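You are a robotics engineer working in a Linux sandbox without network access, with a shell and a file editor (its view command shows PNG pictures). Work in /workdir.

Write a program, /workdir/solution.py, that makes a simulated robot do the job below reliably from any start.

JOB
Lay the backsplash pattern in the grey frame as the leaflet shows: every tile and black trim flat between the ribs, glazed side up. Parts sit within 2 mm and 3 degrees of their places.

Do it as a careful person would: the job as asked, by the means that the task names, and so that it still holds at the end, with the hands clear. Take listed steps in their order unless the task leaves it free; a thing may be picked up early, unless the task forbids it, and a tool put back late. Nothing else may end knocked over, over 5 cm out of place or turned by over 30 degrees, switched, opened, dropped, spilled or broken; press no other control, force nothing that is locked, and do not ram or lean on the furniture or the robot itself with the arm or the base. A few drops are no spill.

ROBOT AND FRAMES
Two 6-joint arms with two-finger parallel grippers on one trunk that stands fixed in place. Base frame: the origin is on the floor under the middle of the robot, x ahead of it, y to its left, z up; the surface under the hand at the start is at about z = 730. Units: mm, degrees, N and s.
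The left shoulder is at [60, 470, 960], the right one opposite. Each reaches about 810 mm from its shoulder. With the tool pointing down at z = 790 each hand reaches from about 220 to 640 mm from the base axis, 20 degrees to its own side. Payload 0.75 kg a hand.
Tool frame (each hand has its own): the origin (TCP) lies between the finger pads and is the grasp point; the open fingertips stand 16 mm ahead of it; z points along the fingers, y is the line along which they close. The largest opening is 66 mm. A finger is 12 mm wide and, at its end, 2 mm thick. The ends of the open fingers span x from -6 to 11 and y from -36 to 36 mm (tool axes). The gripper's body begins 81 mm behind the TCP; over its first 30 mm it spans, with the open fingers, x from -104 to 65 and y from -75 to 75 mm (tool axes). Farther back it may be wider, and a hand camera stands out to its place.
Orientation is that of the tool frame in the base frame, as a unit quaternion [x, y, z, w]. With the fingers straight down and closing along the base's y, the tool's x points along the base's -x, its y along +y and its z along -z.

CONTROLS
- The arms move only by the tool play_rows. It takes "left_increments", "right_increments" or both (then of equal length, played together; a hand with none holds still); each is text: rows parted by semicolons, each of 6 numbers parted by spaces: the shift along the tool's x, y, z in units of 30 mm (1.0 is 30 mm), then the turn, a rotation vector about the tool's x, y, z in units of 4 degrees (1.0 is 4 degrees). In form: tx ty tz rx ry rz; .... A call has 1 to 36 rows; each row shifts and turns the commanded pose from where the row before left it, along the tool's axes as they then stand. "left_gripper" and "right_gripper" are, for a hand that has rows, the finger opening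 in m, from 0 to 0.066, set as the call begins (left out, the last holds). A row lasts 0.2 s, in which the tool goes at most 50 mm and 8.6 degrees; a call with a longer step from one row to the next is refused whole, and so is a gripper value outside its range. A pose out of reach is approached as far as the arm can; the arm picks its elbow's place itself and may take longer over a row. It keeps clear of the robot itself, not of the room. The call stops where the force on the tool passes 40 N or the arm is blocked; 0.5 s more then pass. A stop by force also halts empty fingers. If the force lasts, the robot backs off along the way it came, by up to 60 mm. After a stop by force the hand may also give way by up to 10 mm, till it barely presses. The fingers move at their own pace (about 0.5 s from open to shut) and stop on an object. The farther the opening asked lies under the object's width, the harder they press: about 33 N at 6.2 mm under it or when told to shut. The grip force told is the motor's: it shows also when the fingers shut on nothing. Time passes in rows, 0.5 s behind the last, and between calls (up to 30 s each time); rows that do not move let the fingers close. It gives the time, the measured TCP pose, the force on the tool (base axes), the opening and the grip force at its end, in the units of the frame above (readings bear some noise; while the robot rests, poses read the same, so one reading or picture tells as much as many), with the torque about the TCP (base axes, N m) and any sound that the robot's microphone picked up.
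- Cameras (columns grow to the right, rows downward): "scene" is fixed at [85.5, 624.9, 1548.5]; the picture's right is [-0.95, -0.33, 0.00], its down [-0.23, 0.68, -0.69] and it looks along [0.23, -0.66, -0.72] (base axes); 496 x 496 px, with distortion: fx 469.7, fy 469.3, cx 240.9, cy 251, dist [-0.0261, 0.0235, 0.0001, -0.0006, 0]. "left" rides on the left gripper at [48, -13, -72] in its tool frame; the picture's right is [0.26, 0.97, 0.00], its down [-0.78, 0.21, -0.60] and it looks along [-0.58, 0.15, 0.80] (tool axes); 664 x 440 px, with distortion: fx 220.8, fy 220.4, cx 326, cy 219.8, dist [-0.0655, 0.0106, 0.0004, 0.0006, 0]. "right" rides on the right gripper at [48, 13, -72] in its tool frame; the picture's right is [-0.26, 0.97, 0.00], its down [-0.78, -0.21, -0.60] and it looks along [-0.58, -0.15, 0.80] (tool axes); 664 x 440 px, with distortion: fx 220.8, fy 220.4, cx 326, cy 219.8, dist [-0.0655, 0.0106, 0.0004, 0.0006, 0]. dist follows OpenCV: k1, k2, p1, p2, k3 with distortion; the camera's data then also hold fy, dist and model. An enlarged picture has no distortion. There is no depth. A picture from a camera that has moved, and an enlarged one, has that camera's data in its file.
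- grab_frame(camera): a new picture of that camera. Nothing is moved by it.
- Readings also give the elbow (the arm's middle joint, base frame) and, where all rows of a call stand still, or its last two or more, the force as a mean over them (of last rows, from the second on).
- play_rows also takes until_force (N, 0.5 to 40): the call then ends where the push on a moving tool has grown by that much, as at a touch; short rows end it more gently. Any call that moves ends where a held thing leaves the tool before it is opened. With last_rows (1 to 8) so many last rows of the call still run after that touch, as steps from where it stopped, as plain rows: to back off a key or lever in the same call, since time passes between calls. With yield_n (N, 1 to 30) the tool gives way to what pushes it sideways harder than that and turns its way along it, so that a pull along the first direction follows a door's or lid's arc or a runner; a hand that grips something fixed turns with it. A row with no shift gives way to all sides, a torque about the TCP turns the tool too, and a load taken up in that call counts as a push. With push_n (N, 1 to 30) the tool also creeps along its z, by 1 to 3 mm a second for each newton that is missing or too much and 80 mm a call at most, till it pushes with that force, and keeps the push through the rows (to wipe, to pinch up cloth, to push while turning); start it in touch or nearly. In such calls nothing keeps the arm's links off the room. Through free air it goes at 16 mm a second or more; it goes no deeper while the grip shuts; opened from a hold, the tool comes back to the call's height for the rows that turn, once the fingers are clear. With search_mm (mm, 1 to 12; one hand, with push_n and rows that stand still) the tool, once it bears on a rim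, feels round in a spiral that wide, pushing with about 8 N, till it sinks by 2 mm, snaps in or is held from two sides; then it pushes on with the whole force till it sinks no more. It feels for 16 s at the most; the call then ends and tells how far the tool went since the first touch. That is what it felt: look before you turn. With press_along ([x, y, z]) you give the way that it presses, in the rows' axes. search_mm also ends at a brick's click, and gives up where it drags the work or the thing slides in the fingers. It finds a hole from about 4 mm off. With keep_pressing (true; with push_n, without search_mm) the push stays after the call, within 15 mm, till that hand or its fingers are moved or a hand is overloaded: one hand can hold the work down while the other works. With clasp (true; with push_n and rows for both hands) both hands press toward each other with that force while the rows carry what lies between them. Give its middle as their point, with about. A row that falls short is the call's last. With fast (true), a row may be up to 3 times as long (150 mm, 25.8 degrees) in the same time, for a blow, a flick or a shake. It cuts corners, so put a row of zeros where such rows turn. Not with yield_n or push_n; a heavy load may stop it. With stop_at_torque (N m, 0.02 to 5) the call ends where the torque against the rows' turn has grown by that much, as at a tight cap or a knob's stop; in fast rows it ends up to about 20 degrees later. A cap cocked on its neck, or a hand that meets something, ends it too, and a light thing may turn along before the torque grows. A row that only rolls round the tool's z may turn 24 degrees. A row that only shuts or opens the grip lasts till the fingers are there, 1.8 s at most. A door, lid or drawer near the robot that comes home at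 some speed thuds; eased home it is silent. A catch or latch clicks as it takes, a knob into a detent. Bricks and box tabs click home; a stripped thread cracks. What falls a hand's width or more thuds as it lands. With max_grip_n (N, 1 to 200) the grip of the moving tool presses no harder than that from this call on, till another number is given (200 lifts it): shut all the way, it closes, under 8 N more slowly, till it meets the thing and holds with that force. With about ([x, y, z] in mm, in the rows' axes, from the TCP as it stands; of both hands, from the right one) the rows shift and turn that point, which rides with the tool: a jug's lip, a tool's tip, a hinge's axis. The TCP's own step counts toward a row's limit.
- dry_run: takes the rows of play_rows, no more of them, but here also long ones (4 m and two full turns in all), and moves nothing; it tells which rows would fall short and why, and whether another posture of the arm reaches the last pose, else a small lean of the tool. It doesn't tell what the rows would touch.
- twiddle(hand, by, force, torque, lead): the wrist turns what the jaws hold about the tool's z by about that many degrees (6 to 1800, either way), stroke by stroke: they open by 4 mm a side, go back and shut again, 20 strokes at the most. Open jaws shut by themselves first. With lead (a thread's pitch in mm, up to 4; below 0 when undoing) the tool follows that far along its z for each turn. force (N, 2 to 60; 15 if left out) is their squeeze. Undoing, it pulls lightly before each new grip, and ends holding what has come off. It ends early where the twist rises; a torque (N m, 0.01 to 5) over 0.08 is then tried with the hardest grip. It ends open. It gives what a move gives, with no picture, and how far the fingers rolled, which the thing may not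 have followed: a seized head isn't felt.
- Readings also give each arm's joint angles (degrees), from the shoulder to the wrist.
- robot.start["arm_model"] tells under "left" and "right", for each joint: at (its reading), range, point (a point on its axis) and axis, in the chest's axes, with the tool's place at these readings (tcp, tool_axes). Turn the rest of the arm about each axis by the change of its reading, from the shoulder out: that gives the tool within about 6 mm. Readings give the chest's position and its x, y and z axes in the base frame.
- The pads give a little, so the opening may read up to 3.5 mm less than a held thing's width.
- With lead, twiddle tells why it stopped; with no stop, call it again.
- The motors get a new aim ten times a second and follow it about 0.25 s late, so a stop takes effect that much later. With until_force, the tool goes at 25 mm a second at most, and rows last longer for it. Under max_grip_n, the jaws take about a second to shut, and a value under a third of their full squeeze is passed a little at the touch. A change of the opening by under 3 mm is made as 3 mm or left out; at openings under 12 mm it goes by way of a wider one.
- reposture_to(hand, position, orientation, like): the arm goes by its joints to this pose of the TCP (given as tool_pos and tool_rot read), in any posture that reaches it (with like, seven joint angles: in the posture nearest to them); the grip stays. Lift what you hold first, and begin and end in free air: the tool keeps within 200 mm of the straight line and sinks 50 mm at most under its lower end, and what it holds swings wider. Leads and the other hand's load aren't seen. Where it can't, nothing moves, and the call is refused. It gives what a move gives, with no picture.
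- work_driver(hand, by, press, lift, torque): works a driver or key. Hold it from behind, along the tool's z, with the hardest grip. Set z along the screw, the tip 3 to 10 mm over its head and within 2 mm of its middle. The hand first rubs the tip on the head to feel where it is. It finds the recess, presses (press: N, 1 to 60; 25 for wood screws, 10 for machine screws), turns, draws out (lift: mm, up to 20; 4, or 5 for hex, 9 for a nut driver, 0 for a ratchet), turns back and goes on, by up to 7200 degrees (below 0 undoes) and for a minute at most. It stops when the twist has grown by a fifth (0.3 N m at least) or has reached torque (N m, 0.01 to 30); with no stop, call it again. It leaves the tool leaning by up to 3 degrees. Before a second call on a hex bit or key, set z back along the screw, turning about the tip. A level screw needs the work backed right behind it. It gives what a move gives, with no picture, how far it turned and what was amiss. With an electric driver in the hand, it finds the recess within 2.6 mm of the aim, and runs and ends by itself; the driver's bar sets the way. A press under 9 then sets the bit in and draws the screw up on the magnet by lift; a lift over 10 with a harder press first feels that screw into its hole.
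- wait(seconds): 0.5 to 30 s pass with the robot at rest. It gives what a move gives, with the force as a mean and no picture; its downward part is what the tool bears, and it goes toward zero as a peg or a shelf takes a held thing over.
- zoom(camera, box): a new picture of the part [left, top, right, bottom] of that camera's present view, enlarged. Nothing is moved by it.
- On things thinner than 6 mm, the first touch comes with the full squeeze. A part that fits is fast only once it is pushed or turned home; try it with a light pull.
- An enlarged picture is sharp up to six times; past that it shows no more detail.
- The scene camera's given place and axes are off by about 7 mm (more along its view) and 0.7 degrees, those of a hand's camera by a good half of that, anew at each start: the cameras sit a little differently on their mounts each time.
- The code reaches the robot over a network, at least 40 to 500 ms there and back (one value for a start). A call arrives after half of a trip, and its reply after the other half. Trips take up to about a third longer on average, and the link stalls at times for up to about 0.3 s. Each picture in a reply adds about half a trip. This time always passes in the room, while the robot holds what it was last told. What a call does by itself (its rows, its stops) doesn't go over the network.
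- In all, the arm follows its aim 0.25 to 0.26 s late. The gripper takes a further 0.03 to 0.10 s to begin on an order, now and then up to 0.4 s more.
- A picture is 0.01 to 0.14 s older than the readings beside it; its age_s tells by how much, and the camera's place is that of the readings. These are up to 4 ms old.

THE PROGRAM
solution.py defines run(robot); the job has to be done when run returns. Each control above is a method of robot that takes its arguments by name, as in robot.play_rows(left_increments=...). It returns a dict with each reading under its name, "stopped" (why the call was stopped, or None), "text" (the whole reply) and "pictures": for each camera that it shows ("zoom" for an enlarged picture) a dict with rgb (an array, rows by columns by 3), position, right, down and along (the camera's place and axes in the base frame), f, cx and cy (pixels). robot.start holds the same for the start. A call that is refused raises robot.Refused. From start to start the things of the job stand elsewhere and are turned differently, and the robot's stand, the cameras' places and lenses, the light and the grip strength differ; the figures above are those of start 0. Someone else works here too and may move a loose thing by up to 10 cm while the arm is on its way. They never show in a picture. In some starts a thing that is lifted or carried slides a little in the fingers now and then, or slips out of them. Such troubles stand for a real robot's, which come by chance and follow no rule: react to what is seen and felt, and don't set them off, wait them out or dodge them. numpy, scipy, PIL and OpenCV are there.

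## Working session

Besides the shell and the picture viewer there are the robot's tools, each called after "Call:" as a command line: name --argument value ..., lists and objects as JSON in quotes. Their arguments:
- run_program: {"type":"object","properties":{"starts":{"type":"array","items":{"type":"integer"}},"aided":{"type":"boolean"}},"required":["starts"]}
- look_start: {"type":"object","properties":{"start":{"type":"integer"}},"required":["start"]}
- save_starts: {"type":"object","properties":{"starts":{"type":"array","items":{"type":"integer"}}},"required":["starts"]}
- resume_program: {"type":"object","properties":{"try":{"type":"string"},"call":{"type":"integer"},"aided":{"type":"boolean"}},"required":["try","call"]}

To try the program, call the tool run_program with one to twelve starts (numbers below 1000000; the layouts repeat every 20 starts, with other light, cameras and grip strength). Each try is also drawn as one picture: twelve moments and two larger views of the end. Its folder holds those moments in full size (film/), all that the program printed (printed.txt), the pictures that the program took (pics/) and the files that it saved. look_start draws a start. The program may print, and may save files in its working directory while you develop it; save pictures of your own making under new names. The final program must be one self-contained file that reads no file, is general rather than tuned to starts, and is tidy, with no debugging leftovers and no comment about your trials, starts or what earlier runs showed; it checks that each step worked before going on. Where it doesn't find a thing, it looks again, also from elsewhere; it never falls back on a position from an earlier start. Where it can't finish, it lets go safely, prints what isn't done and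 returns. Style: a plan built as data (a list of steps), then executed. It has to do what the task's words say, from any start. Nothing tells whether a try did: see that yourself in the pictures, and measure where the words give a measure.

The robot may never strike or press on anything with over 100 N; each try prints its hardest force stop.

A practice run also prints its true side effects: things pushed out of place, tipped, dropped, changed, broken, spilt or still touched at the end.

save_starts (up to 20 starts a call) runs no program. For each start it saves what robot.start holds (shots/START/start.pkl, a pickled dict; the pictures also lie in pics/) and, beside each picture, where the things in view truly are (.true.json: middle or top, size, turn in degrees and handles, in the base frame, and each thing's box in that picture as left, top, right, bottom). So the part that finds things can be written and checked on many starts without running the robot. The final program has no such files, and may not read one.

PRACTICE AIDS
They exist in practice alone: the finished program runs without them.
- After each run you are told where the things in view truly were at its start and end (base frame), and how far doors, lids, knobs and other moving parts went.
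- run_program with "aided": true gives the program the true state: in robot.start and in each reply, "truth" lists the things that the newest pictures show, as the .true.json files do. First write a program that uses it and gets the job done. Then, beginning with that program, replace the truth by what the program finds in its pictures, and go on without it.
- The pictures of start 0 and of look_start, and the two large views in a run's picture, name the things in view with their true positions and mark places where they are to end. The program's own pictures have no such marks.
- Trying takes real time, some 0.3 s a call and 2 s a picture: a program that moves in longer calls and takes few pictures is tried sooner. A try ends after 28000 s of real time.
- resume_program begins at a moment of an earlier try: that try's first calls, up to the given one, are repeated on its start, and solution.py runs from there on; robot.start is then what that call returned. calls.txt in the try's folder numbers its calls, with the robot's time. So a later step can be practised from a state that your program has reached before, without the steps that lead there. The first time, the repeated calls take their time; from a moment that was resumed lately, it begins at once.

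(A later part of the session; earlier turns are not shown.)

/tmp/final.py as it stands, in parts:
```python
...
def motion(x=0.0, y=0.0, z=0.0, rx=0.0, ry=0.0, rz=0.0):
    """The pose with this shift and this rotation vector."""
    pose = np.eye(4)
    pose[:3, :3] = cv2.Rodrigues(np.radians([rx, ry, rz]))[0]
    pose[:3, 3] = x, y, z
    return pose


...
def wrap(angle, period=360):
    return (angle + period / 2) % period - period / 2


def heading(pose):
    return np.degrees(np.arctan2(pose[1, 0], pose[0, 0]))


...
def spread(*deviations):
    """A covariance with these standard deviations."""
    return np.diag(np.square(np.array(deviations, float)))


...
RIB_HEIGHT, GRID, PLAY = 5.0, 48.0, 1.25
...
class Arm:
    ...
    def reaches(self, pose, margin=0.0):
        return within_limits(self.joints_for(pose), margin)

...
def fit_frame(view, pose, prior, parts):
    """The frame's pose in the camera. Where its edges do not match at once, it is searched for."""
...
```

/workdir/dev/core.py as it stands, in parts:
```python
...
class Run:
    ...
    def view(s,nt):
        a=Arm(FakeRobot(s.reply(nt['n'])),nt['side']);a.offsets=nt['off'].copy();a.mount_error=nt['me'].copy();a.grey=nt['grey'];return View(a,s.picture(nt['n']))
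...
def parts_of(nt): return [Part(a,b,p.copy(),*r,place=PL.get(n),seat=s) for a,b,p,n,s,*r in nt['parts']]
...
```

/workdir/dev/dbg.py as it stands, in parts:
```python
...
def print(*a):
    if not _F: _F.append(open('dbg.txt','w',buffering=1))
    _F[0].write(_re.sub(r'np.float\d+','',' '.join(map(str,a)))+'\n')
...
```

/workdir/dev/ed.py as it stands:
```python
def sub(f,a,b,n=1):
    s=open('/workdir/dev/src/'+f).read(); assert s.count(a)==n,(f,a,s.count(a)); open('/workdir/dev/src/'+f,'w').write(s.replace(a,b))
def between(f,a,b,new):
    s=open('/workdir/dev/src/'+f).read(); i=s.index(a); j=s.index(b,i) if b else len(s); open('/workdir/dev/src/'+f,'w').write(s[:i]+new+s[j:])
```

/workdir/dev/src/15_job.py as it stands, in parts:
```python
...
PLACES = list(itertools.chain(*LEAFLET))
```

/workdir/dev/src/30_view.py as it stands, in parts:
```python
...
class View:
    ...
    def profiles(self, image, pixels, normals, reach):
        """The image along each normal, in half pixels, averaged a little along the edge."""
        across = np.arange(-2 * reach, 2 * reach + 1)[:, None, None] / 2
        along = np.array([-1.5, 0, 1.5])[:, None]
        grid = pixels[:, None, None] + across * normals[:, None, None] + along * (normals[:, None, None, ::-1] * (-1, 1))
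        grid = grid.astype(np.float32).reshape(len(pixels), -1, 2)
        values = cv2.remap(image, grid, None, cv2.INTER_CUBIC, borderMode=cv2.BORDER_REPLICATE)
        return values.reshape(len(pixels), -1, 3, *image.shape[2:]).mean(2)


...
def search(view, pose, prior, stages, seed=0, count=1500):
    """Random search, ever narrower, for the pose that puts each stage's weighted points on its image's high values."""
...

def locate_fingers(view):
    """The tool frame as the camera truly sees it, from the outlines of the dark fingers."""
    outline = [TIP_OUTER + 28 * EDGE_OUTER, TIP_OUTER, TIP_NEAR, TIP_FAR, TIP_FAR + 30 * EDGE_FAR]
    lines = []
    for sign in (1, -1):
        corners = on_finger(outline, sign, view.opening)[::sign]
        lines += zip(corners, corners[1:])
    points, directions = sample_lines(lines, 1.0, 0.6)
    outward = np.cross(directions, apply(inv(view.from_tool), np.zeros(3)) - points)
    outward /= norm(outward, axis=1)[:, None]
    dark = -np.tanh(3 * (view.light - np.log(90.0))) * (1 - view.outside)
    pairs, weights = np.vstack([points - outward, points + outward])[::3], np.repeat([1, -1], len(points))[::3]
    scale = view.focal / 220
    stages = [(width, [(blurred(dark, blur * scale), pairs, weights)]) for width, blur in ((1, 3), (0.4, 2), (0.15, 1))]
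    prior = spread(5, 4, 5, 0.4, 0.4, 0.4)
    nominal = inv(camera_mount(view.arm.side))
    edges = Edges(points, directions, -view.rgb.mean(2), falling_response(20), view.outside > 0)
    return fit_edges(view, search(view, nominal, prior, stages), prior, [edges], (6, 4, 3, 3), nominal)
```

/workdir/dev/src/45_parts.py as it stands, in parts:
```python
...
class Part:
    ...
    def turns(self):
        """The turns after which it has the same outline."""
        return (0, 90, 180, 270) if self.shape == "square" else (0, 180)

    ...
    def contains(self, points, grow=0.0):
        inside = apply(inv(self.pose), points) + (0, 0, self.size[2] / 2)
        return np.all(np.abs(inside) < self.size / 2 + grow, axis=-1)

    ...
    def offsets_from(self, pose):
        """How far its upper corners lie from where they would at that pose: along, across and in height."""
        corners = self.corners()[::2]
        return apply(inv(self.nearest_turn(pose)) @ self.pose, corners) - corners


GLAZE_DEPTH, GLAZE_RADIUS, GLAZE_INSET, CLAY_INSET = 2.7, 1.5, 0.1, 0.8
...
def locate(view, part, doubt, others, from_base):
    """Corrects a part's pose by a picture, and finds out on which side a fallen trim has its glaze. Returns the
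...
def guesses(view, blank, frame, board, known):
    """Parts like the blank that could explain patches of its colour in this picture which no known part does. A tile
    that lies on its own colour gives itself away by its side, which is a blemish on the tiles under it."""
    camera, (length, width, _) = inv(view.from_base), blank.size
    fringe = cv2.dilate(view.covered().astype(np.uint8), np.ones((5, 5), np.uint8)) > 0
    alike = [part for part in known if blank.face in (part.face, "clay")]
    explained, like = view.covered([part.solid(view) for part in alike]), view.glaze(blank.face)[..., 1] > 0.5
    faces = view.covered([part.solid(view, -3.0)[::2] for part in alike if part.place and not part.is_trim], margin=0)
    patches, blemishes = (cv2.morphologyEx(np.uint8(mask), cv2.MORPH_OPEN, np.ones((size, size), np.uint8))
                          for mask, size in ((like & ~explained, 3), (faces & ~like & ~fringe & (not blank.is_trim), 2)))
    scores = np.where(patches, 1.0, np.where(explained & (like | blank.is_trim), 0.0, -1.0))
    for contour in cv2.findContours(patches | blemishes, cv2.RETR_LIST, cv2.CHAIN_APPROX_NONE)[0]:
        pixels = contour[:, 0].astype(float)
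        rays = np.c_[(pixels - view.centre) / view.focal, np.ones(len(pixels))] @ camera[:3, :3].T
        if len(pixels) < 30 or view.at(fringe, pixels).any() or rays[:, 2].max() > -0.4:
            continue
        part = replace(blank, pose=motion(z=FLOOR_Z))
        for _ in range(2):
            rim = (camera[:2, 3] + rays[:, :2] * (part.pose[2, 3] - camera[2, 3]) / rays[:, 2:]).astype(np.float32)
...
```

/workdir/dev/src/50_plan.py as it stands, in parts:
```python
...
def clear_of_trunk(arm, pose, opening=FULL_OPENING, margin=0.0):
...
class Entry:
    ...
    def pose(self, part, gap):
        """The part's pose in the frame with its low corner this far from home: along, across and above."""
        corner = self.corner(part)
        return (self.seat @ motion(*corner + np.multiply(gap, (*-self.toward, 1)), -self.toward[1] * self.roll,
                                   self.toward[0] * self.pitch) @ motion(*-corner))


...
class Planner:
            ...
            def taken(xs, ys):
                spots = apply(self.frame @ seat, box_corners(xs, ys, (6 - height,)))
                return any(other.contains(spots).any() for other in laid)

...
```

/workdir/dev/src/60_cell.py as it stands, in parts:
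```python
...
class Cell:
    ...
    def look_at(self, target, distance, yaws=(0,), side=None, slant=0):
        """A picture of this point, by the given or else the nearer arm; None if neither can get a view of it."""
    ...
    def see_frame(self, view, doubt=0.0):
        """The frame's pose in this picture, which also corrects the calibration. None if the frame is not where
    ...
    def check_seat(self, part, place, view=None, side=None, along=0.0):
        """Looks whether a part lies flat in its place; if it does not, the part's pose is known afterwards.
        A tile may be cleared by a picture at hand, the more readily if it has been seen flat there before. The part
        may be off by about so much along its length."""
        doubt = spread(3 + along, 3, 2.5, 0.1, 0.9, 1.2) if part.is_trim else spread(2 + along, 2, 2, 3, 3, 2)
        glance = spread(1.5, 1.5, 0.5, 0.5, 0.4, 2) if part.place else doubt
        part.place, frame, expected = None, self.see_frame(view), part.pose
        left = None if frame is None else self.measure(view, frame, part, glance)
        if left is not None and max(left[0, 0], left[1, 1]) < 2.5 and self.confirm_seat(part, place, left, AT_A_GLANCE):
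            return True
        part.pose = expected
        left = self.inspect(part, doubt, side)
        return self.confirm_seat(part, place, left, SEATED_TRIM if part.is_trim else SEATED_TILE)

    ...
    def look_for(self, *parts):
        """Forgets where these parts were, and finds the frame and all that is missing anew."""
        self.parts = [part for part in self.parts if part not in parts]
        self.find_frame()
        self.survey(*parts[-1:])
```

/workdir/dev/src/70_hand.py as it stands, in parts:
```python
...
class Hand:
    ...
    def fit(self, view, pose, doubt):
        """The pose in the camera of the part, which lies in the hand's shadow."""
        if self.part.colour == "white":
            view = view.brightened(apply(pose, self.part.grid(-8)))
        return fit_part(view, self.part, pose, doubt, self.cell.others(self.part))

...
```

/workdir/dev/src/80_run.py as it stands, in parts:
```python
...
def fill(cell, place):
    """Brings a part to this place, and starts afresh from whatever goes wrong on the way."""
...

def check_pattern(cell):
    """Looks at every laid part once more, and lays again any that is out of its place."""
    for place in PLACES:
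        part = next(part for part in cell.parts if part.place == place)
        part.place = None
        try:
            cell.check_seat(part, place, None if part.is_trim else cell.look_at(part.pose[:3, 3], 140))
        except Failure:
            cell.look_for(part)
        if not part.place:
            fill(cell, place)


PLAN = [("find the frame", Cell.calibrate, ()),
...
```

```bash
cd /workdir/dev; cat > /tmp/e.py <<'E'
import sys; sys.path.insert(0,'/workdir/dev')
from ed import *
sub('60_cell.py','''        part.place, frame, expected = None, self.see_frame(view), part.pose
''','''        part.place = None
        frame, expected = self.see_frame(view), part.pose
''')
between('80_run.py','def check_pattern(','PLAN = ','''def check_pattern(cell):
    """Looks at every laid part once more, and lays again any that is out of its place."""
    for place in PLACES:
        part = next(part for part in cell.parts if part.place == place)
        try:
            if cell.check_seat(part, place, None if part.is_trim else cell.look_at(part.pose[:3, 3], 140)):
                continue
        except Failure:
            cell.look_for(part)
        fill(cell, place)


''')
E
python3 /tmp/e.py
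cat > q70.py <<'E'
# final-check glances replayed with the flat prior
from core import *
say=lambda *a:None
rows=[]
for d in sorted(glob.glob('/workdir/runs/027_start*')):
    s=int(d[-3:]);r=Run(27,s);done=set()
    for nt in r.notes:
        if len(nt['parts'])<20 or nt['tag']!='at': continue
        ps=parts_of(nt);loose=[p for p in ps if not p.place]
        if len(loose)!=1 or loose[0].is_trim or loose[0].seat is None: continue
        p=loose[0];key=tuple(p.seat[:2,3].round(-1))
        if key in done: continue
        done.add(key);v=r.view(nt);fb=v.from_base
        f=fit_frame(v,fb@nt['frame'],spread(1,1,1,.3,.3,.3),ps);cam=f.pose@inv(nt['frame'])
        pl=min((q for q in PLACES if q.kind==p.kind),key=lambda q:norm((q.pose-p.seat)[:2,3]));out=[]
        p0=p.pose
        for doubt in (spread(2,2,2,3,3,2),spread(1.5,1.5,.5,.5,.4,2)):
            p.pose=p0;fit=locate(v,p,doubt,[o for o in ps if o is not p],cam)
            if fit is None: out.append((np.nan,)*4);continue
            left=inv(inv(doubt)+fit.information/4)+spread(.4,.4,.3,.1,.1,.1)
            out.append((*np.abs(p.offsets_from(nt['frame']@pl.pose)).max(0),max(left[0,0],left[1,1])))
        rows.append(out)
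        if not (np.array(out[1])<(2.15,2.15,2.4,2.5)).all() or not (np.array(out[0])<(2.15,2.15,2.4,2.5)).all(): print(s,pl.name,np.array(out[0]),np.array(out[1]))
a=np.array(rows);print(len(a),np.nanpercentile(a,[50,90,100],axis=0))
E
python3 q70.py
```

```text
   locate square [(np.float32(3.0), 42, 42, 0)] [ 0.29  0.2   0.15  0.15 -0.13  0.02]
   locate square [(np.float32(3.0), 42, 42, 0)] [ 0.41  0.16  0.03  0.03 -0.    0.  ]
   locate square [(np.float32(2.46), 84, 84, 0)] [ 0.86  0.12 -0.02 -0.03  2.27 -0.26]
   locate square [(np.float32(2.4), 81, 84, 0)] [ 1.06  0.12 -0.12  0.08  0.49 -0.31]
   locate square [(np.float32(3.0), 57, 57, 0)] [-0.4  -0.16  0.77  0.07  0.8   0.34]
   locate square [(np.float32(3.0), 60, 60, 0)] [-0.45 -0.14  0.53  0.02  0.06  0.27]
   locate square [(np.float32(2.99), 63, 63, 0)] [-0.71 -0.04  0.78 -0.01  0.45  0.34]
   locate square [(np.float32(2.99), 63, 63, 0)] [-0.62 -0.05  0.53 -0.04  0.04  0.3 ]
   locate square [(np.float32(2.4), 62, 63, 0)] [ 0.57 -0.52 -0.31  0.4  -0.67  0.45]
   locate square [(np.float32(2.41), 63, 63, 0)] [ 0.83 -0.48 -0.27  0.18 -0.08  0.31]
   locate square [(np.float32(3.0), 42, 42, 0)] [ 0.18 -0.18  0.11  0.21 -0.24 -0.07]
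   locate square [(np.float32(3.0), 42, 42, 0)] [ 0.36 -0.11  0.04  0.08 -0.04 -0.05]
104 blue square tile at row 1, column 6 [1.4  0.59 0.29 2.56] [1.2  0.51 0.09 0.57]
   locate long [(np.float32(3.0), 104, 104, 0)] [-0.97 -0.38  1.16 -0.47  0.37 -0.02]
   locate long [(np.float32(3.0), 107, 107, 0)] [-0.9  -0.41  0.85 -0.06  0.12 -0.03]
   locate long [(np.float32(2.7), 104, 104, 0)] [ 0.18  0.1   0.1   0.13 -0.13  0.14]
   locate long [(np.float32(2.7), 102, 102, 0)] [ 0.21  0.1   0.08  0.04 -0.01  0.14]
   locate square [(np.float32(3.0), 69, 69, 0)] [-0.34  0.24  1.73 -0.61 -1.48 -0.26]
   locate square [(np.float32(2.98), 63, 64, 0)] [ 0.23  0.18  0.96  0.03  0.   -0.16]
104 yellow square tile at row 3, column 2 [0.55 0.09 2.55 0.25] [0.08 0.07 0.97 0.23]
   locate long [(np.float32(2.99), 94, 95, 0)] [-0.21 -0.28 -0.89 -0.03 -1.57  0.38]
   locate long [(np.float32(3.0), 89, 89, 0)] [ 0.08 -0.17 -0.17 -0.04 -0.    0.13]
   locate square [(np.float32(2.99), 82, 83, 0)] [-0.14  0.2   0.62 -0.25  0.3   0.37]
   locate square [(np.float32(2.99), 83, 84, 0)] [-0.03  0.17  0.36 -0.05  0.02  0.42]
   locate square [(np.float32(2.78), 63, 63, 0)] [-0.09  0.06  0.27 -0.12  0.09  0.34]
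   locate square [(np.float32(2.61), 74, 84, 0)] [ 1.06  0.07 -0.   -0.02  0.41  0.38]
   locate square [(np.float32(3.0), 44, 44, 0)] [-0.07  0.01  0.08 -0.03 -0.04  0.06]
   locate square [(np.float32(3.0), 44, 44, 0)] [-0.    0.01  0.03 -0.01 -0.    0.06]
   locate square [(np.float32(3.0), 47, 47, 0)] [-0.77 -0.06  0.54 -0.14 -0.03 -0.31]
   locate square [(np.float32(3.0), 47, 47, 0)] [-0.31 -0.13  0.18 -0.01 -0.03 -0.16]
   locate square [(np.float32(2.91), 63, 63, 0)] [ 1.27 -1.15 -0.62  0.41 -0.1   0.26]
   locate square [(np.float32(2.91), 62, 62, 0)] [ 1.08 -1.07 -0.47  0.33 -0.03  0.15]
   locate square [(np.float32(3.0), 42, 42, 0)] [ 0.33 -0.37  0.2  -0.17 -0.22 -0.12]
   locate square [(np.float32(3.0), 42, 42, 0)] [ 0.6  -0.32  0.06 -0.03 -0.01 -0.01]
107 blue square tile at row 1, column 6 [0.83 0.73 0.35 2.59] [0.51 0.64 0.08 0.58]
   locate long [(np.float32(3.0), 95, 95, 0)] [-0.84 -0.26  0.88 -0.3   0.4   0.06]
   locate long [(np.float32(3.0), 99, 99, 0)] [-0.81 -0.26  0.59 -0.07  0.08  0.02]
   locate long [(np.float32(3.0), 109, 109, 0)] [ 0.09  0.19  0.01  0.07 -0.53  0.13]
   locate long [(np.float32(3.0), 109, 109, 0)] [ 0.22  0.18  0.01 -0.05 -0.12  0.22]
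   locate square [(np.float32(3.0), 69, 69, 0)] [-0.09  0.1   0.66  0.2  -0.66  0.15]
   locate square [(np.float32(3.0), 76, 76, 0)] [-0.03  0.12  0.57  0.03 -0.13  0.18]
   locate long [(np.float32(3.0), 128, 128, 0)] [ 0.41  0.12 -0.07 -0.41  1.21 -0.08]
   locate long [(np.float32(3.0), 84, 84, 0)] [ 0.21 -0.07 -0.64 -0.04  0.14 -0.  ]
   locate long [(np.float32(2.93), 95, 95, 0)] [-0.73  0.24  0.2  -0.19 -1.97 -0.16]
   locate long [(np.float32(2.92), 100, 100, 0)] [-0.19  0.22  0.14 -0.15 -0.2  -0.06]
   locate long [(np.float32(2.6), 65, 65, 0)] [-0.54 -0.16  0.19  0.09  0.04  0.07]
   locate long [(np.float32(2.6), 65, 65, 0)] [-0.54 -0.1   0.17  0.03  0.01  0.06]
   locate long [(np.float32(3.0), 116, 116, 0)] [ 0.29 -0.5   0.43 -0.31  0.98 -0.11]
   locate long [(np.float32(3.0), 116, 116, 0)] [ 0.26 -0.53  0.23 -0.04  0.55 -0.13]
   locate square [(np.float32(3.0), 63, 63, 0)] [ 0.39  0.66  0.65  0.32 -0.23  0.07]
   locate square [(np.float32(3.0), 63, 63, 0)] [ 0.4   0.55  0.43  0.06 -0.06  0.05]
   locate long [(np.float32(2.99), 124, 125, 0)] [-0.07 -0.07 -0.34 -0.03 -0.26 -0.06]
   locate long [(np.float32(2.98), 120, 122, 0)] [-0.13 -0.09 -0.24  0.01 -0.17 -0.05]
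   locate long [(np.float32(2.95), 66, 69, 0)] [-1.24  0.63 -0.48  0.49 -0.24 -0.12]
   locate long [(np.float32(2.99), 65, 65, 0)] [-0.91  0.33  0.07  0.    0.01  0.09]
   locate square [(np.float32(3.0), 71, 71, 0)] [-0.1   0.2   0.35  0.05 -0.46 -0.03]
   locate square [(np.float32(3.0), 72, 72, 0)] [-0.02  0.2   0.31  0.04 -0.18 -0.1 ]
   locate square [(np.float32(2.97), 63, 63, 0)] [ 0.13 -0.05  0.02 -0.13  0.23  0.39]
   locate square [(np.float32(2.97), 63, 63, 0)] [ 0.04 -0.06  0.03 -0.04  0.02  0.42]
   locate square [(np.float32(3.0), 43, 43, 0)] [ 0.17 -0.05 -0.06 -0.02  0.09 -0.43]
   locate square [(np.float32(3.0), 43, 43, 0)] [ 0.08 -0.05 -0.02 -0.    0.   -0.42]
   locate square [(np.float32(2.96), 63, 63, 0)] [ 0.74 -0.44 -0.58 -0.02 -0.06 -0.06]
   locate square [(np.float32(2.96), 63, 63, 0)] [ 0.45 -0.37 -0.37  0.12 -0.03 -0.04]
   locate square [(np.float32(2.88), 61, 61, 0)] [ 0.46 -0.07 -0.25 -0.07  0.   -0.14]
   locate square [(np.float32(2.88), 61, 61, 0)] [ 0.39 -0.08 -0.2  -0.07 -0.   -0.16]
   locate square [(np.float32(3.0), 61, 61, 0)] [ 0.01 -0.17 -0.16 -0.23 -1.03 -0.33]
   locate square [(np.float32(3.0), 52, 52, 0)] [ 0.42 -0.19 -0.13 -0.01 -0.08 -0.33]
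   locate long [(np.float32(3.0), 124, 124, 0)] [-0.34  0.01  0.3  -0.22  0.28 -0.22]
   locate long [(np.float32(3.0), 123, 123, 0)] [-0.31 -0.01  0.21 -0.05  0.17 -0.21]
   locate long [(np.float32(3.0), 87, 87, 0)] [ 0.07  0.18  0.26 -0.01 -0.25 -0.05]
   locate long [(np.float32(3.0), 87, 87, 0)] [ 0.14  0.19  0.24  0.   -0.04  0.01]
   locate square [(np.float32(3.0), 84, 84, 0)] [0.05 0.14 0.43 0.31 0.6  0.03]
   locate square [(np.float32(3.0), 84, 84, 0)] [ 0.09  0.15  0.21  0.05  0.14 -0.01]
   locate long [(np.float32(2.99), 120, 121, 0)] [ 0.39  0.27  0.55 -0.54  1.39 -0.21]
   locate long [(np.float32(3.0), 99, 99, 0)] [ 0.16  0.11 -0.09 -0.05  0.05  0.03]
   locate long [(np.float32(2.99), 131, 132, 0)] [-0.18  0.34 -0.05 -3.25  0.41  0.04]
   locate long [(np.float32(3.0), 132, 132, 0)] [-0.34  0.22 -0.24 -0.68 -0.03  0.03]
   locate long [(np.float32(3.0), 65, 65, 0)] [ 0.15  0.63  0.04 -0.03 -0.05  0.01]
   locate long [(np.float32(3.0), 65, 65, 0)] [ 0.17  0.6   0.04 -0.   -0.02  0.01]
   locate long [(np.float32(3.0), 94, 94, 0)] [-0.26 -0.12  0.34 -0.09  0.12 -0.04]
   locate long [(np.float32(3.0), 93, 93, 0)] [-0.21 -0.13  0.26 -0.02  0.08 -0.06]
   locate square [(np.float32(3.0), 84, 84, 0)] [ 0.41  0.03  0.36 -0.35  1.45 -0.11]
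   locate square [(np.float32(2.98), 64, 65, 0)] [ 0.05 -0.01  0.27 -0.02  0.09 -0.08]
   locate long [(np.float32(2.98), 118, 121, 0)] [ 0.1  -0.1  -0.2   0.23  0.13 -0.09]
   locate long [(np.float32(2.98), 118, 121, 0)] [ 0.09 -0.08 -0.19  0.04  0.1  -0.1 ]
   locate long [(np.float32(2.98), 85, 87, 0)] [-1.31  0.37 -0.01  0.32 -0.26 -0.18]
   locate long [(np.float32(2.98), 85, 87, 0)] [-1.24  0.42 -0.    0.07 -0.04 -0.08]
   locate square [(np.float32(3.0), 63, 63, 0)] [-0.35  0.06  0.5  -0.1   0.13 -0.23]
   locate square [(np.float32(3.0), 63, 63, 0)] [-0.25  0.04  0.33 -0.02  0.01 -0.2 ]
   locate square [(np.float32(2.97), 63, 63, 0)] [-0.03 -0.07  0.04 -0.14  0.38  0.36]
   locate square [(np.float32(2.97), 63, 63, 0)] [-0.13 -0.08  0.03 -0.04  0.03  0.37]
   locate square [(np.float32(3.0), 43, 43, 0)] [ 0.07 -0.01 -0.1   0.06  0.02  0.16]
   locate square [(np.float32(3.0), 43, 43, 0)] [-0.01 -0.02 -0.03  0.03  0.01  0.16]
   locate square [(np.float32(2.97), 42, 42, 0)] [ 0.01 -0.11  0.06 -0.02  0.4   0.53]
   locate square [(np.float32(2.97), 42, 42, 0)] [-0.1  -0.14 -0.01  0.02  0.02  0.64]
119 blue square tile at row 1, column 4 [1.19 0.11 0.23 3.32] [1.31 0.08 0.03 0.86]
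   locate square [(np.float32(2.88), 63, 63, 0)] [ 0.48 -0.21 -0.32 -0.12 -0.35 -0.02]
   locate square [(np.float32(2.88), 63, 63, 0)] [ 0.52 -0.22 -0.23 -0.06 -0.04  0.02]
   locate square [(np.float32(3.0), 63, 63, 0)] [ 0.91 -0.07 -0.62  0.12 -0.75  0.16]
   locate square [(np.float32(3.0), 63, 63, 0)] [ 0.92 -0.06 -0.36  0.04 -0.06  0.11]
   locate long [(np.float32(3.0), 117, 117, 0)] [-0.35 -0.2   0.65 -0.27  0.62  0.01]
   locate long [(np.float32(3.0), 105, 105, 0)] [-0.31 -0.23  0.46 -0.06  0.36  0.01]
   locate long [(np.float32(3.0), 80, 80, 0)] [ 0.12  0.32  0.07 -0.26 -0.25  0.27]
   locate long [(np.float32(3.0), 82, 82, 0)] [ 0.2   0.33  0.05 -0.06 -0.01  0.31]
   locate square [(np.float32(3.0), 84, 84, 0)] [ 0.51  0.32  0.89  0.29  0.42 -0.13]
   locate square [(np.float32(3.0), 84, 84, 0)] [ 0.48  0.27  0.57 -0.07  0.03 -0.06]
   locate long [(np.float32(2.99), 70, 71, 0)] [ 0.2   0.23 -0.43 -0.46  0.15 -0.2 ]
   locate long [(np.float32(2.99), 70, 71, 0)] [ 0.19  0.2  -0.39 -0.1   0.09 -0.19]
   locate long [(np.float32(2.99), 131, 132, 0)] [ 0.07  0.6   0.01 -3.03  0.25  0.13]
   locate long [(np.float32(3.0), 132, 132, 0)] [ 0.06  0.47 -0.07 -0.81  0.04  0.11]
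   locate long [(np.float32(3.0), 65, 65, 0)] [-0.82 -0.21  0.09  0.16 -0.02  0.07]
   locate long [(np.float32(3.0), 65, 65, 0)] [-0.81 -0.15  0.08  0.04 -0.    0.08]
   locate long [(np.float32(3.0), 111, 111, 0)] [-0.41 -0.2   0.31 -0.11  0.02 -0.06]
   locate long [(np.float32(3.0), 111, 111, 0)] [-0.34 -0.21  0.23 -0.04  0.02 -0.06]
   locate square [(np.float32(3.0), 84, 84, 0)] [ 0.08 -0.06  0.44  1.06  0.28 -0.21]
   locate square [(np.float32(3.0), 84, 84, 0)] [ 0.11 -0.2  -0.02  0.28  0.03 -0.14]
   locate long [(np.float32(3.0), 121, 121, 0)] [-0.04 -0.18 -0.19  0.4   0.47  0.04]
   locate long [(np.float32(2.98), 118, 120, 0)] [-0.06 -0.15 -0.28  0.06  0.22  0.01]
   locate long [(np.float32(2.73), 92, 124, 0)] [-0.78  0.67  0.13 -2.86  1.17  0.38]
   locate long [(np.float32(2.68), 80, 116, 0)] [-1.14  0.46 -0.36 -0.35  0.17  0.08]
   locate square [(np.float32(3.0), 42, 42, 0)] [ 0.03  0.3  -0.05 -0.09 -0.33 -0.49]
   locate square [(np.float32(3.0), 42, 42, 0)] [ 0.08  0.31 -0.   -0.03 -0.01 -0.52]
   locate square [(np.float32(2.26), 63, 65, 0)] [ 0.61  0.1   0.07 -0.44  1.49  0.01]
   locate square [(np.float32(2.16), 62, 68, 0)] [ 1.2   0.06  0.08 -0.06  0.08  0.11]
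   locate square [(np.float32(3.0), 45, 45, 0)] [-0.22  0.01  0.27  0.11 -0.03  0.71]
   locate square [(np.float32(3.0), 45, 45, 0)] [-0.04  0.04  0.08  0.01 -0.02  0.64]
   locate square [(np.float32(3.0), 63, 63, 0)] [-0.37  0.01  0.    0.02  0.28 -0.1 ]
   locate square [(np.float32(3.0), 63, 63, 0)] [-0.48  0.01  0.    0.01  0.03 -0.07]
   locate square [(np.float32(2.72), 63, 63, 0)] [ 0.51 -0.38 -0.28  0.07  0.08  0.21]
   locate square [(np.float32(2.72), 63, 63, 0)] [ 0.36 -0.37 -0.21  0.08 -0.    0.22]
   locate square [(np.float32(3.0), 59, 59, 0)] [ 1.35  0.71 -1.28 -0.3  -0.82 -0.78]
   locate square [(np.float32(3.0), 63, 63, 0)] [ 1.19  0.59 -0.89 -0.33 -0.09 -0.59]
   locate long [(np.float32(3.0), 112, 112, 0)] [-0.52 -0.14  0.29 -0.31  0.36  0.01]
   locate long [(np.float32(3.0), 111, 111, 0)] [-0.54 -0.16  0.2  -0.1   0.19  0.01]
   locate long [(np.float32(2.99), 109, 109, 0)] [ 0.13  0.16 -0.01  0.04 -0.23  0.  ]
   locate long [(np.float32(2.99), 109, 109, 0)] [ 0.18  0.15  0.01 -0.02 -0.06  0.02]
   locate square [(np.float32(3.0), 84, 84, 0)] [ 1.07  0.16  1.02 -0.24  0.15  0.15]
   locate square [(np.float32(2.98), 82, 84, 0)] [ 1.11  0.19  0.63 -0.03 -0.11  0.17]
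   locate long [(np.float32(3.0), 116, 116, 0)] [-0.02  0.27 -0.01 -0.71  0.35 -0.07]
   locate long [(np.float32(3.0), 116, 116, 0)] [-0.07  0.22 -0.04 -0.16  0.15 -0.06]
   locate long [(np.float32(2.88), 131, 132, 0)] [-0.18  0.39 -0.17 -3.19  0.22 -0.07]
   locate long [(np.float32(2.88), 131, 132, 0)] [-0.22  0.23 -0.17 -0.72 -0.03 -0.12]
   locate long [(np.float32(2.59), 109, 109, 0)] [-0.81  0.89 -0.14 -1.42 -0.68  0.05]
   locate long [(np.float32(2.58), 109, 109, 0)] [-0.72  0.94 -0.12 -0.9  -0.37  0.26]
   locate long [(np.float32(3.0), 114, 114, 0)] [ 0.1  -0.28  0.36 -0.22  0.69  0.02]
   locate long [(np.float32(3.0), 114, 114, 0)] [ 0.05 -0.3   0.25 -0.11  0.39  0.02]
   locate square [(np.float32(3.0), 71, 71, 0)] [ 0.29  0.09  0.43  1.02  0.21 -0.21]
   locate square [(np.float32(3.0), 72, 72, 0)] [ 0.22 -0.14  0.07  0.55  0.08 -0.22]
   locate long [(np.float32(3.0), 110, 110, 0)] [-0.07  0.18 -0.42  0.09 -0.57  0.03]
   locate long [(np.float32(3.0), 110, 110, 0)] [ 0.21  0.19 -0.33  0.04 -0.19  0.02]
   locate long [(np.float32(3.0), 82, 82, 0)] [-0.89  0.85 -0.33  0.13 -0.12 -0.28]
   locate long [(np.float32(3.0), 66, 66, 0)] [-0.91  0.7  -0.13  0.08  0.02 -0.16]
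   locate square [(np.float32(2.98), 49, 50, 0)] [ 0.09  0.13  0.22 -0.02 -0.26  0.17]
   locate square [(np.float32(2.98), 49, 50, 0)] [ 0.1   0.13  0.21 -0.01 -0.11  0.11]
   locate square [(np.float32(2.97), 84, 84, 0)] [ 0.94  0.11 -0.14 -0.16  2.11  0.03]
   locate square [(np.float32(2.91), 82, 84, 0)] [ 1.13  0.09 -0.2  -0.01  0.48  0.01]
   locate square [(np.float32(3.0), 45, 45, 0)] [-0.14  0.01  0.17  0.11 -0.04 -0.06]
   locate square [(np.float32(3.0), 45, 45, 0)] [-0.02  0.03  0.05  0.02 -0.01 -0.1 ]
   locate square [(np.float32(3.0), 47, 47, 0)] [-0.1  -0.12  0.2   0.1   0.48  0.4 ]
   locate square [(np.float32(3.0), 47, 47, 0)] [-0.13 -0.15  0.05  0.07  0.01  0.48]
   locate square [(np.float32(2.95), 63, 63, 0)] [ 0.89 -0.64 -0.37  0.07  0.2   0.17]
   locate square [(np.float32(2.95), 63, 63, 0)] [ 0.61 -0.6  -0.25  0.13  0.    0.25]
   locate square [(np.float32(3.0), 42, 42, 0)] [ 0.29 -0.31  0.19  0.19 -0.24 -0.19]
   locate square [(np.float32(3.0), 42, 42, 0)] [ 0.54 -0.22  0.06  0.08 -0.04 -0.16]
147 blue square tile at row 1, column 6 [1.04 0.1  0.35 2.63] [0.8  0.17 0.11 0.59]
   locate long [(np.float32(3.0), 98, 98, 0)] [-0.43 -0.11  0.54 -0.5   0.48 -0.01]
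   locate long [(np.float32(3.0), 94, 94, 0)] [-0.39 -0.11  0.21 -0.11  0.09 -0.1 ]
   locate long [(np.float32(2.99), 103, 103, 0)] [ 0.06  0.27  0.07 -0.15 -0.38  0.07]
   locate long [(np.float32(2.99), 105, 105, 0)] [ 0.16  0.27  0.04 -0.12 -0.08  0.13]
   locate square [(np.float32(3.0), 84, 84, 0)] [-0.33  0.08  0.7  -0.1  -0.67 -0.05]
   locate square [(np.float32(3.0), 84, 84, 0)] [-0.36  0.07  0.72 -0.02 -0.2  -0.04]
   locate long [(np.float32(3.0), 70, 70, 0)] [-0.04  0.29  0.11  0.02  0.02 -0.18]
   locate long [(np.float32(3.0), 89, 89, 0)] [-0.01  0.35  0.28 -0.04  0.25 -0.29]
   locate long [(np.float32(3.0), 132, 132, 0)] [-0.34 -0.12  0.24 -1.03 -0.33 -0.06]
   locate long [(np.float32(3.0), 132, 132, 0)] [-0.27 -0.16  0.16 -0.39 -0.11 -0.03]
   locate long [(np.float32(2.75), 65, 87, 0)] [-0.45 -0.19  0.18 -0.07 -0.11 -0.03]
   locate long [(np.float32(2.75), 65, 87, 0)] [-0.41 -0.22  0.17 -0.03 -0.03 -0.01]
   locate long [(np.float32(2.99), 113, 114, 0)] [ 0.92 -0.38  0.56 -0.42  0.78 -0.01]
   locate long [(np.float32(2.99), 113, 114, 0)] [ 0.86 -0.41  0.38 -0.1   0.38 -0.03]
   locate square [(np.float32(3.0), 63, 63, 0)] [ 0.41  0.48  0.36  0.22 -0.11 -0.06]
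   locate square [(np.float32(3.0), 63, 63, 0)] [ 0.42  0.45  0.26  0.04 -0.04 -0.06]
   locate long [(np.float32(3.0), 107, 107, 0)] [-0.14 -0.12  0.03  0.31  0.11 -0.09]
   locate long [(np.float32(3.0), 108, 108, 0)] [-0.11 -0.09 -0.03  0.1   0.05 -0.11]
   locate long [(np.float32(2.98), 83, 85, 0)] [-0.97  0.37 -0.44  0.53 -0.24 -0.17]
   locate long [(np.float32(2.99), 83, 84, 0)] [-0.89  0.44 -0.35  0.08 -0.03 -0.02]
   locate square [(np.float32(3.0), 65, 65, 0)] [ 0.06 -0.08  0.11  0.05 -0.1  -0.19]
   locate square [(np.float32(3.0), 74, 74, 0)] [ 0.06 -0.08  0.11  0.02 -0.07 -0.21]
   locate square [(np.float32(2.76), 63, 63, 0)] [ 0.65 -0.06 -0.22 -0.26  0.39 -0.27]
   locate square [(np.float32(2.76), 63, 63, 0)] [ 0.41 -0.07 -0.12 -0.05  0.02 -0.2 ]
   locate square [(np.float32(2.99), 50, 50, 0)] [-0.47 -0.04  0.46 -0.08  0.01  0.16]
   locate square [(np.float32(2.99), 51, 51, 0)] [-0.22 -0.02  0.26 -0.02  0.01  0.19]
   locate square [(np.float32(2.99), 63, 63, 0)] [ 1.03 -0.7  -0.47  0.37  0.4  -0.26]
   locate square [(np.float32(2.99), 63, 63, 0)] [ 0.64 -0.65 -0.33  0.28  0.03 -0.24]
   locate square [(np.float32(2.93), 44, 44, 0)] [ 0.2  -0.52 -0.29  0.02 -0.66 -0.17]
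   locate square [(np.float32(2.93), 42, 42, 0)] [ 0.13 -0.49  0.02 -0.01 -0.01 -0.22]
157 white square tile at row 1, column 5 [1.22 0.63 0.56 2.56] [1.27 0.58 0.03 0.58]
   locate square [(np.float32(3.0), 62, 62, 0)] [-0.03 -0.28  0.07 -0.19 -0.99 -0.3 ]
   locate square [(np.float32(3.0), 63, 63, 0)] [ 0.35 -0.3   0.05 -0.06 -0.09 -0.23]
   locate long [(np.float32(3.0), 111, 111, 0)] [-0.65 -0.19  0.59 -0.43  0.2  -0.17]
   locate long [(np.float32(3.0), 111, 111, 0)] [-0.59 -0.23  0.45 -0.09  0.09 -0.16]
   locate long [(np.float32(2.98), 109, 109, 0)] [-0.12  0.26 -0.08 -0.73 -0.77 -0.19]
   locate long [(np.float32(2.98), 109, 109, 0)] [ 0.04  0.27 -0.12 -0.55 -0.25  0.  ]
   locate square [(np.float32(3.0), 84, 84, 0)] [-0.2   0.19  0.34 -0.47 -0.22 -0.16]
   locate square [(np.float32(3.0), 84, 84, 0)] [-0.17  0.16  0.28 -0.07 -0.09 -0.09]
   locate long [(np.float32(2.99), 116, 117, 0)] [ 0.56  0.16  1.   -0.4   1.88 -0.24]
   locate long [(np.float32(2.95), 124, 131, 0)] [ 0.26  0.04  0.3  -0.06  0.29 -0.09]
157 green long tile at row 3, column 1 [0.22 0.66 2.68 0.23] [0.43 0.4  0.56 0.18]
   locate long [(np.float32(3.0), 116, 116, 0)] [-0.53  0.43  0.07 -2.51 -1.45 -0.38]
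   locate long [(np.float32(3.0), 113, 113, 0)] [-0.2   0.3   0.1  -0.45 -0.17 -0.07]
   locate long [(np.float32(3.0), 65, 65, 0)] [-1.02 -0.15  0.24 -0.08 -0.07  0.07]
   locate long [(np.float32(3.0), 65, 65, 0)] [-1.   -0.18  0.23 -0.04 -0.02  0.09]
   locate long [(np.float32(3.0), 102, 102, 0)] [-0.71 -0.16  1.03 -0.2   0.03 -0.19]
   locate long [(np.float32(3.0), 103, 103, 0)] [-0.39 -0.18  0.73 -0.04  0.06 -0.19]
   locate square [(np.float32(3.0), 63, 63, 0)] [-0.52 -0.27  0.75 -0.13 -0.03  0.05]
   locate square [(np.float32(3.0), 63, 63, 0)] [-0.33 -0.28  0.52 -0.05  0.01  0.04]
   locate long [(np.float32(3.0), 109, 109, 0)] [-0.44 -0.06 -0.19  0.13 -0.05 -0.27]
   locate long [(np.float32(3.0), 109, 109, 0)] [-0.45 -0.05 -0.15  0.03 -0.01 -0.28]
   locate long [(np.float32(2.69), 60, 87, 0)] [-0.65  0.91 -0.26  0.78  1.31 -0.43]
   locate long [(np.float32(2.69), 75, 108, 0)] [-1.08  0.3  -0.37 -0.19 -0.07  0.4 ]
106 [[[0.58 0.37 0.61 0.67]
  [0.49 0.36 0.31 0.25]]

 [[1.4  0.77 1.62 1.82]
  [1.32 0.76 0.69 0.55]]

 [[2.08 1.48 2.68 3.32]
  [1.89 1.44 1.06 0.86]]]
```

```bash
cd /workdir/dev; python3 fin.py /tmp/final.py; awk 'length>120 {print FNR": "$0}' /tmp/final.py
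```

```text
1926 lines; long: [479, 697, 742, 826, 848, 1007, 1150, 1180, 1841]
479:         grid = pixels[:, None, None] + across * normals[:, None, None] + along * (normals[:, None, None, ::-1] * (-1, 1))
697:         return min((pose @ motion(rz=turn) for turn in self.turns), key=lambda pose: abs(heading(inv(pose) @ self.pose)))
742:     ends = [[(end * (length / 2 - CLAY_INSET), side * width / 2, z) for z in (-GLAZE_DEPTH, RIB_HEIGHT - height)][::end * side]
826:                           for mask, size in ((like & ~explained, 3), (faces & ~like & ~fringe & (not blank.is_trim), 2)))
848:             doubt = spread(length / 4, width / 4, 0.1, 0.1, 0.1, 2) if part.is_trim else spread(20, 20, 0.1, 0.1, 0.1, 50)
1007:     options = [(abs(lean - slant) + abs(wrap(bearing - yaw)) * (0.1 + 0.5 * swing), yaw + swing * wrap(bearing - yaw), lean)
1150:             if near and other.contains(fingers, 1).any() or lowest < other.pose[2, 3] + 25 and other.contains(body, 6).any():
1180:             low_side, high_side = (taken((-length / 4, length / 4), (sign * (width / 2 + 8),)) for sign in (side, -side))
1841:         return next((pose for pose in poses if self.arm.reaches(pose, 1) and clear_of_trunk(self.arm, pose, 14)), poses[-1])
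```

```bash
cd /workdir/dev; cat > /tmp/e.py <<'E'
import sys; sys.path.insert(0,'/workdir/dev')
from ed import *
sub('30_view.py','''        along = np.array([-1.5, 0, 1.5])[:, None]
        grid = pixels[:, None, None] + across * normals[:, None, None] + along * (normals[:, None, None, ::-1] * (-1, 1))
''','''        along, normals = np.array([-1.5, 0, 1.5])[:, None], normals[:, None, None]
        grid = pixels[:, None, None] + across * normals + along * normals[..., ::-1] * (-1, 1)
''')
sub('45_parts.py','''        return min((pose @ motion(rz=turn) for turn in self.turns), key=lambda pose: abs(heading(inv(pose) @ self.pose)))
''','''        turned = (pose @ motion(rz=turn) for turn in self.turns)
        return min(turned, key=lambda pose: abs(heading(inv(pose) @ self.pose)))
''')
sub('45_parts.py','''    ends = [[(end * (length / 2 - CLAY_INSET), side * width / 2, z) for z in (-GLAZE_DEPTH, RIB_HEIGHT - height)][::end * side]
            for end in (1, -1) if end * eye[0] < length / 2]
''','''    levels = -GLAZE_DEPTH, RIB_HEIGHT - height
    ends = [[(end * (length / 2 - CLAY_INSET), side * width / 2, z) for z in levels[::end * side]]
            for end in (1, -1) if end * eye[0] < length / 2]
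''')
sub('45_parts.py','''    patches, blemishes = (cv2.morphologyEx(np.uint8(mask), cv2.MORPH_OPEN, np.ones((size, size), np.uint8))
                          for mask, size in ((like & ~explained, 3), (faces & ~like & ~fringe & (not blank.is_trim), 2)))
''','''    patches, blemishes = opened(like & ~explained, 3), opened(faces & ~like & ~fringe & (not blank.is_trim), 2)
''')
sub('30_view.py','''def locate_fingers(view):''','''def opened(mask, size):
    """The mask without what is thinner than this many pixels."""
    return cv2.morphologyEx(np.uint8(mask), cv2.MORPH_OPEN, np.ones((size, size), np.uint8))


def locate_fingers(view):''')
sub('45_parts.py','''            doubt = spread(length / 4, width / 4, 0.1, 0.1, 0.1, 2) if part.is_trim else spread(20, 20, 0.1, 0.1, 0.1, 50)
            part.pose = camera @ search(view, view.from_base @ part.pose, doubt, stages)
''','''            along, across, turn = (length / 4, width / 4, 2) if part.is_trim else (20, 20, 50)
            doubt = spread(along, across, 0.1, 0.1, 0.1, turn)
            part.pose = camera @ search(view, view.from_base @ part.pose, doubt, stages)
''')
sub('50_plan.py','''    options = [(abs(lean - slant) + abs(wrap(bearing - yaw)) * (0.1 + 0.5 * swing), yaw + swing * wrap(bearing - yaw), lean)
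               for yaw in yaws for lean in range(-20, 55, 5) for swing in (0, 0.25, 0.5, 0.75, 1)]
''','''    turns = {yaw: wrap(bearing - yaw) for yaw in yaws}
    options = [(abs(lean - slant) + abs(turn) * (0.1 + 0.5 * swing), yaw + swing * turn, lean)
               for yaw, turn in turns.items() for lean in range(-20, 55, 5) for swing in (0, 0.25, 0.5, 0.75, 1)]
''')
sub('50_plan.py','''            if near and other.contains(fingers, 1).any() or lowest < other.pose[2, 3] + 25 and other.contains(body, 6).any():
''','''            low = lowest < other.pose[2, 3] + 25
            if near and other.contains(fingers, 1).any() or low and other.contains(body, 6).any():
''')
sub('50_plan.py','''            low_side, high_side = (taken((-length / 4, length / 4), (sign * (width / 2 + 8),)) for sign in (side, -side))
''','''            low_side, high_side = (taken((-length / 4, length / 4), (y * (width / 2 + 8),)) for y in (side, -side))
''')
sub('70_hand.py','''        return next((pose for pose in poses if self.arm.reaches(pose, 1) and clear_of_trunk(self.arm, pose, 14)), poses[-1])
''','''        usable = (pose for pose in poses if self.arm.reaches(pose, 1) and clear_of_trunk(self.arm, pose, 14))
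        return next(usable, poses[-1])
''')
E
python3 /tmp/e.py; python3 fin.py /tmp/final.py; ./mk.sh; cat dig.py
```

```text
1936 lines; long: []
import sys,glob,re
for d in sorted(glob.glob(f'/workdir/runs/{int(sys.argv[1]):03d}_start{sys.argv[2] if len(sys.argv)>2 else "*"}')):
    L=open((glob.glob(d+'/dbg.txt')+[d+'/printed.txt'])[0]).read().split('\n');print('==',d.split('/')[-1],[l for l in L if l.startswith('calls')],[l for l in L if l.startswith('checkpoint')][-1:])
    out=[];place=None
    for l in L:
        l=re.sub(r'np.float\d+','',l)
        if l.startswith('   STEP'):
            m=re.match(r'   STEP (.*?) (lay|put_down|stand_up|shove|clear_away) (\w+) (\S+) call (\d+)',l);name=m[1].replace(' tile at row ',' r').replace(', column ','c')
            if name!=place: out.append([name]);place=name
            out[-1].append(f'{m[2]}:{m[3][0]}@{m[5]}')
        elif l.startswith('   [stopped]'): out and out[-1].append('SLIP!' if 'held thing' in l else 'STOP!')
        elif l and not l.startswith(('   ','checkpoint','calls')): (out[-1] if out else print(l) or []).append('<'+('drop' if 'INJECTED' in l else 'slip' if 'held thing' in l or 'on its way: stopped in row' in l and 'force' not in l else l[l.find(':')+1:][:60].strip())+'>' if not l.startswith('Could') else '<<'+l[:100]+'>>')
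    for o in out:
        acts=[a.split(':')[0] for a in o[1:]]
        normal=(['lay'],['put_down','lay']) if 'trim' not in o[0] else (['lay','shove'],['put_down','lay','shove'])
        if acts not in normal: print('  ',' '.join(o))
```

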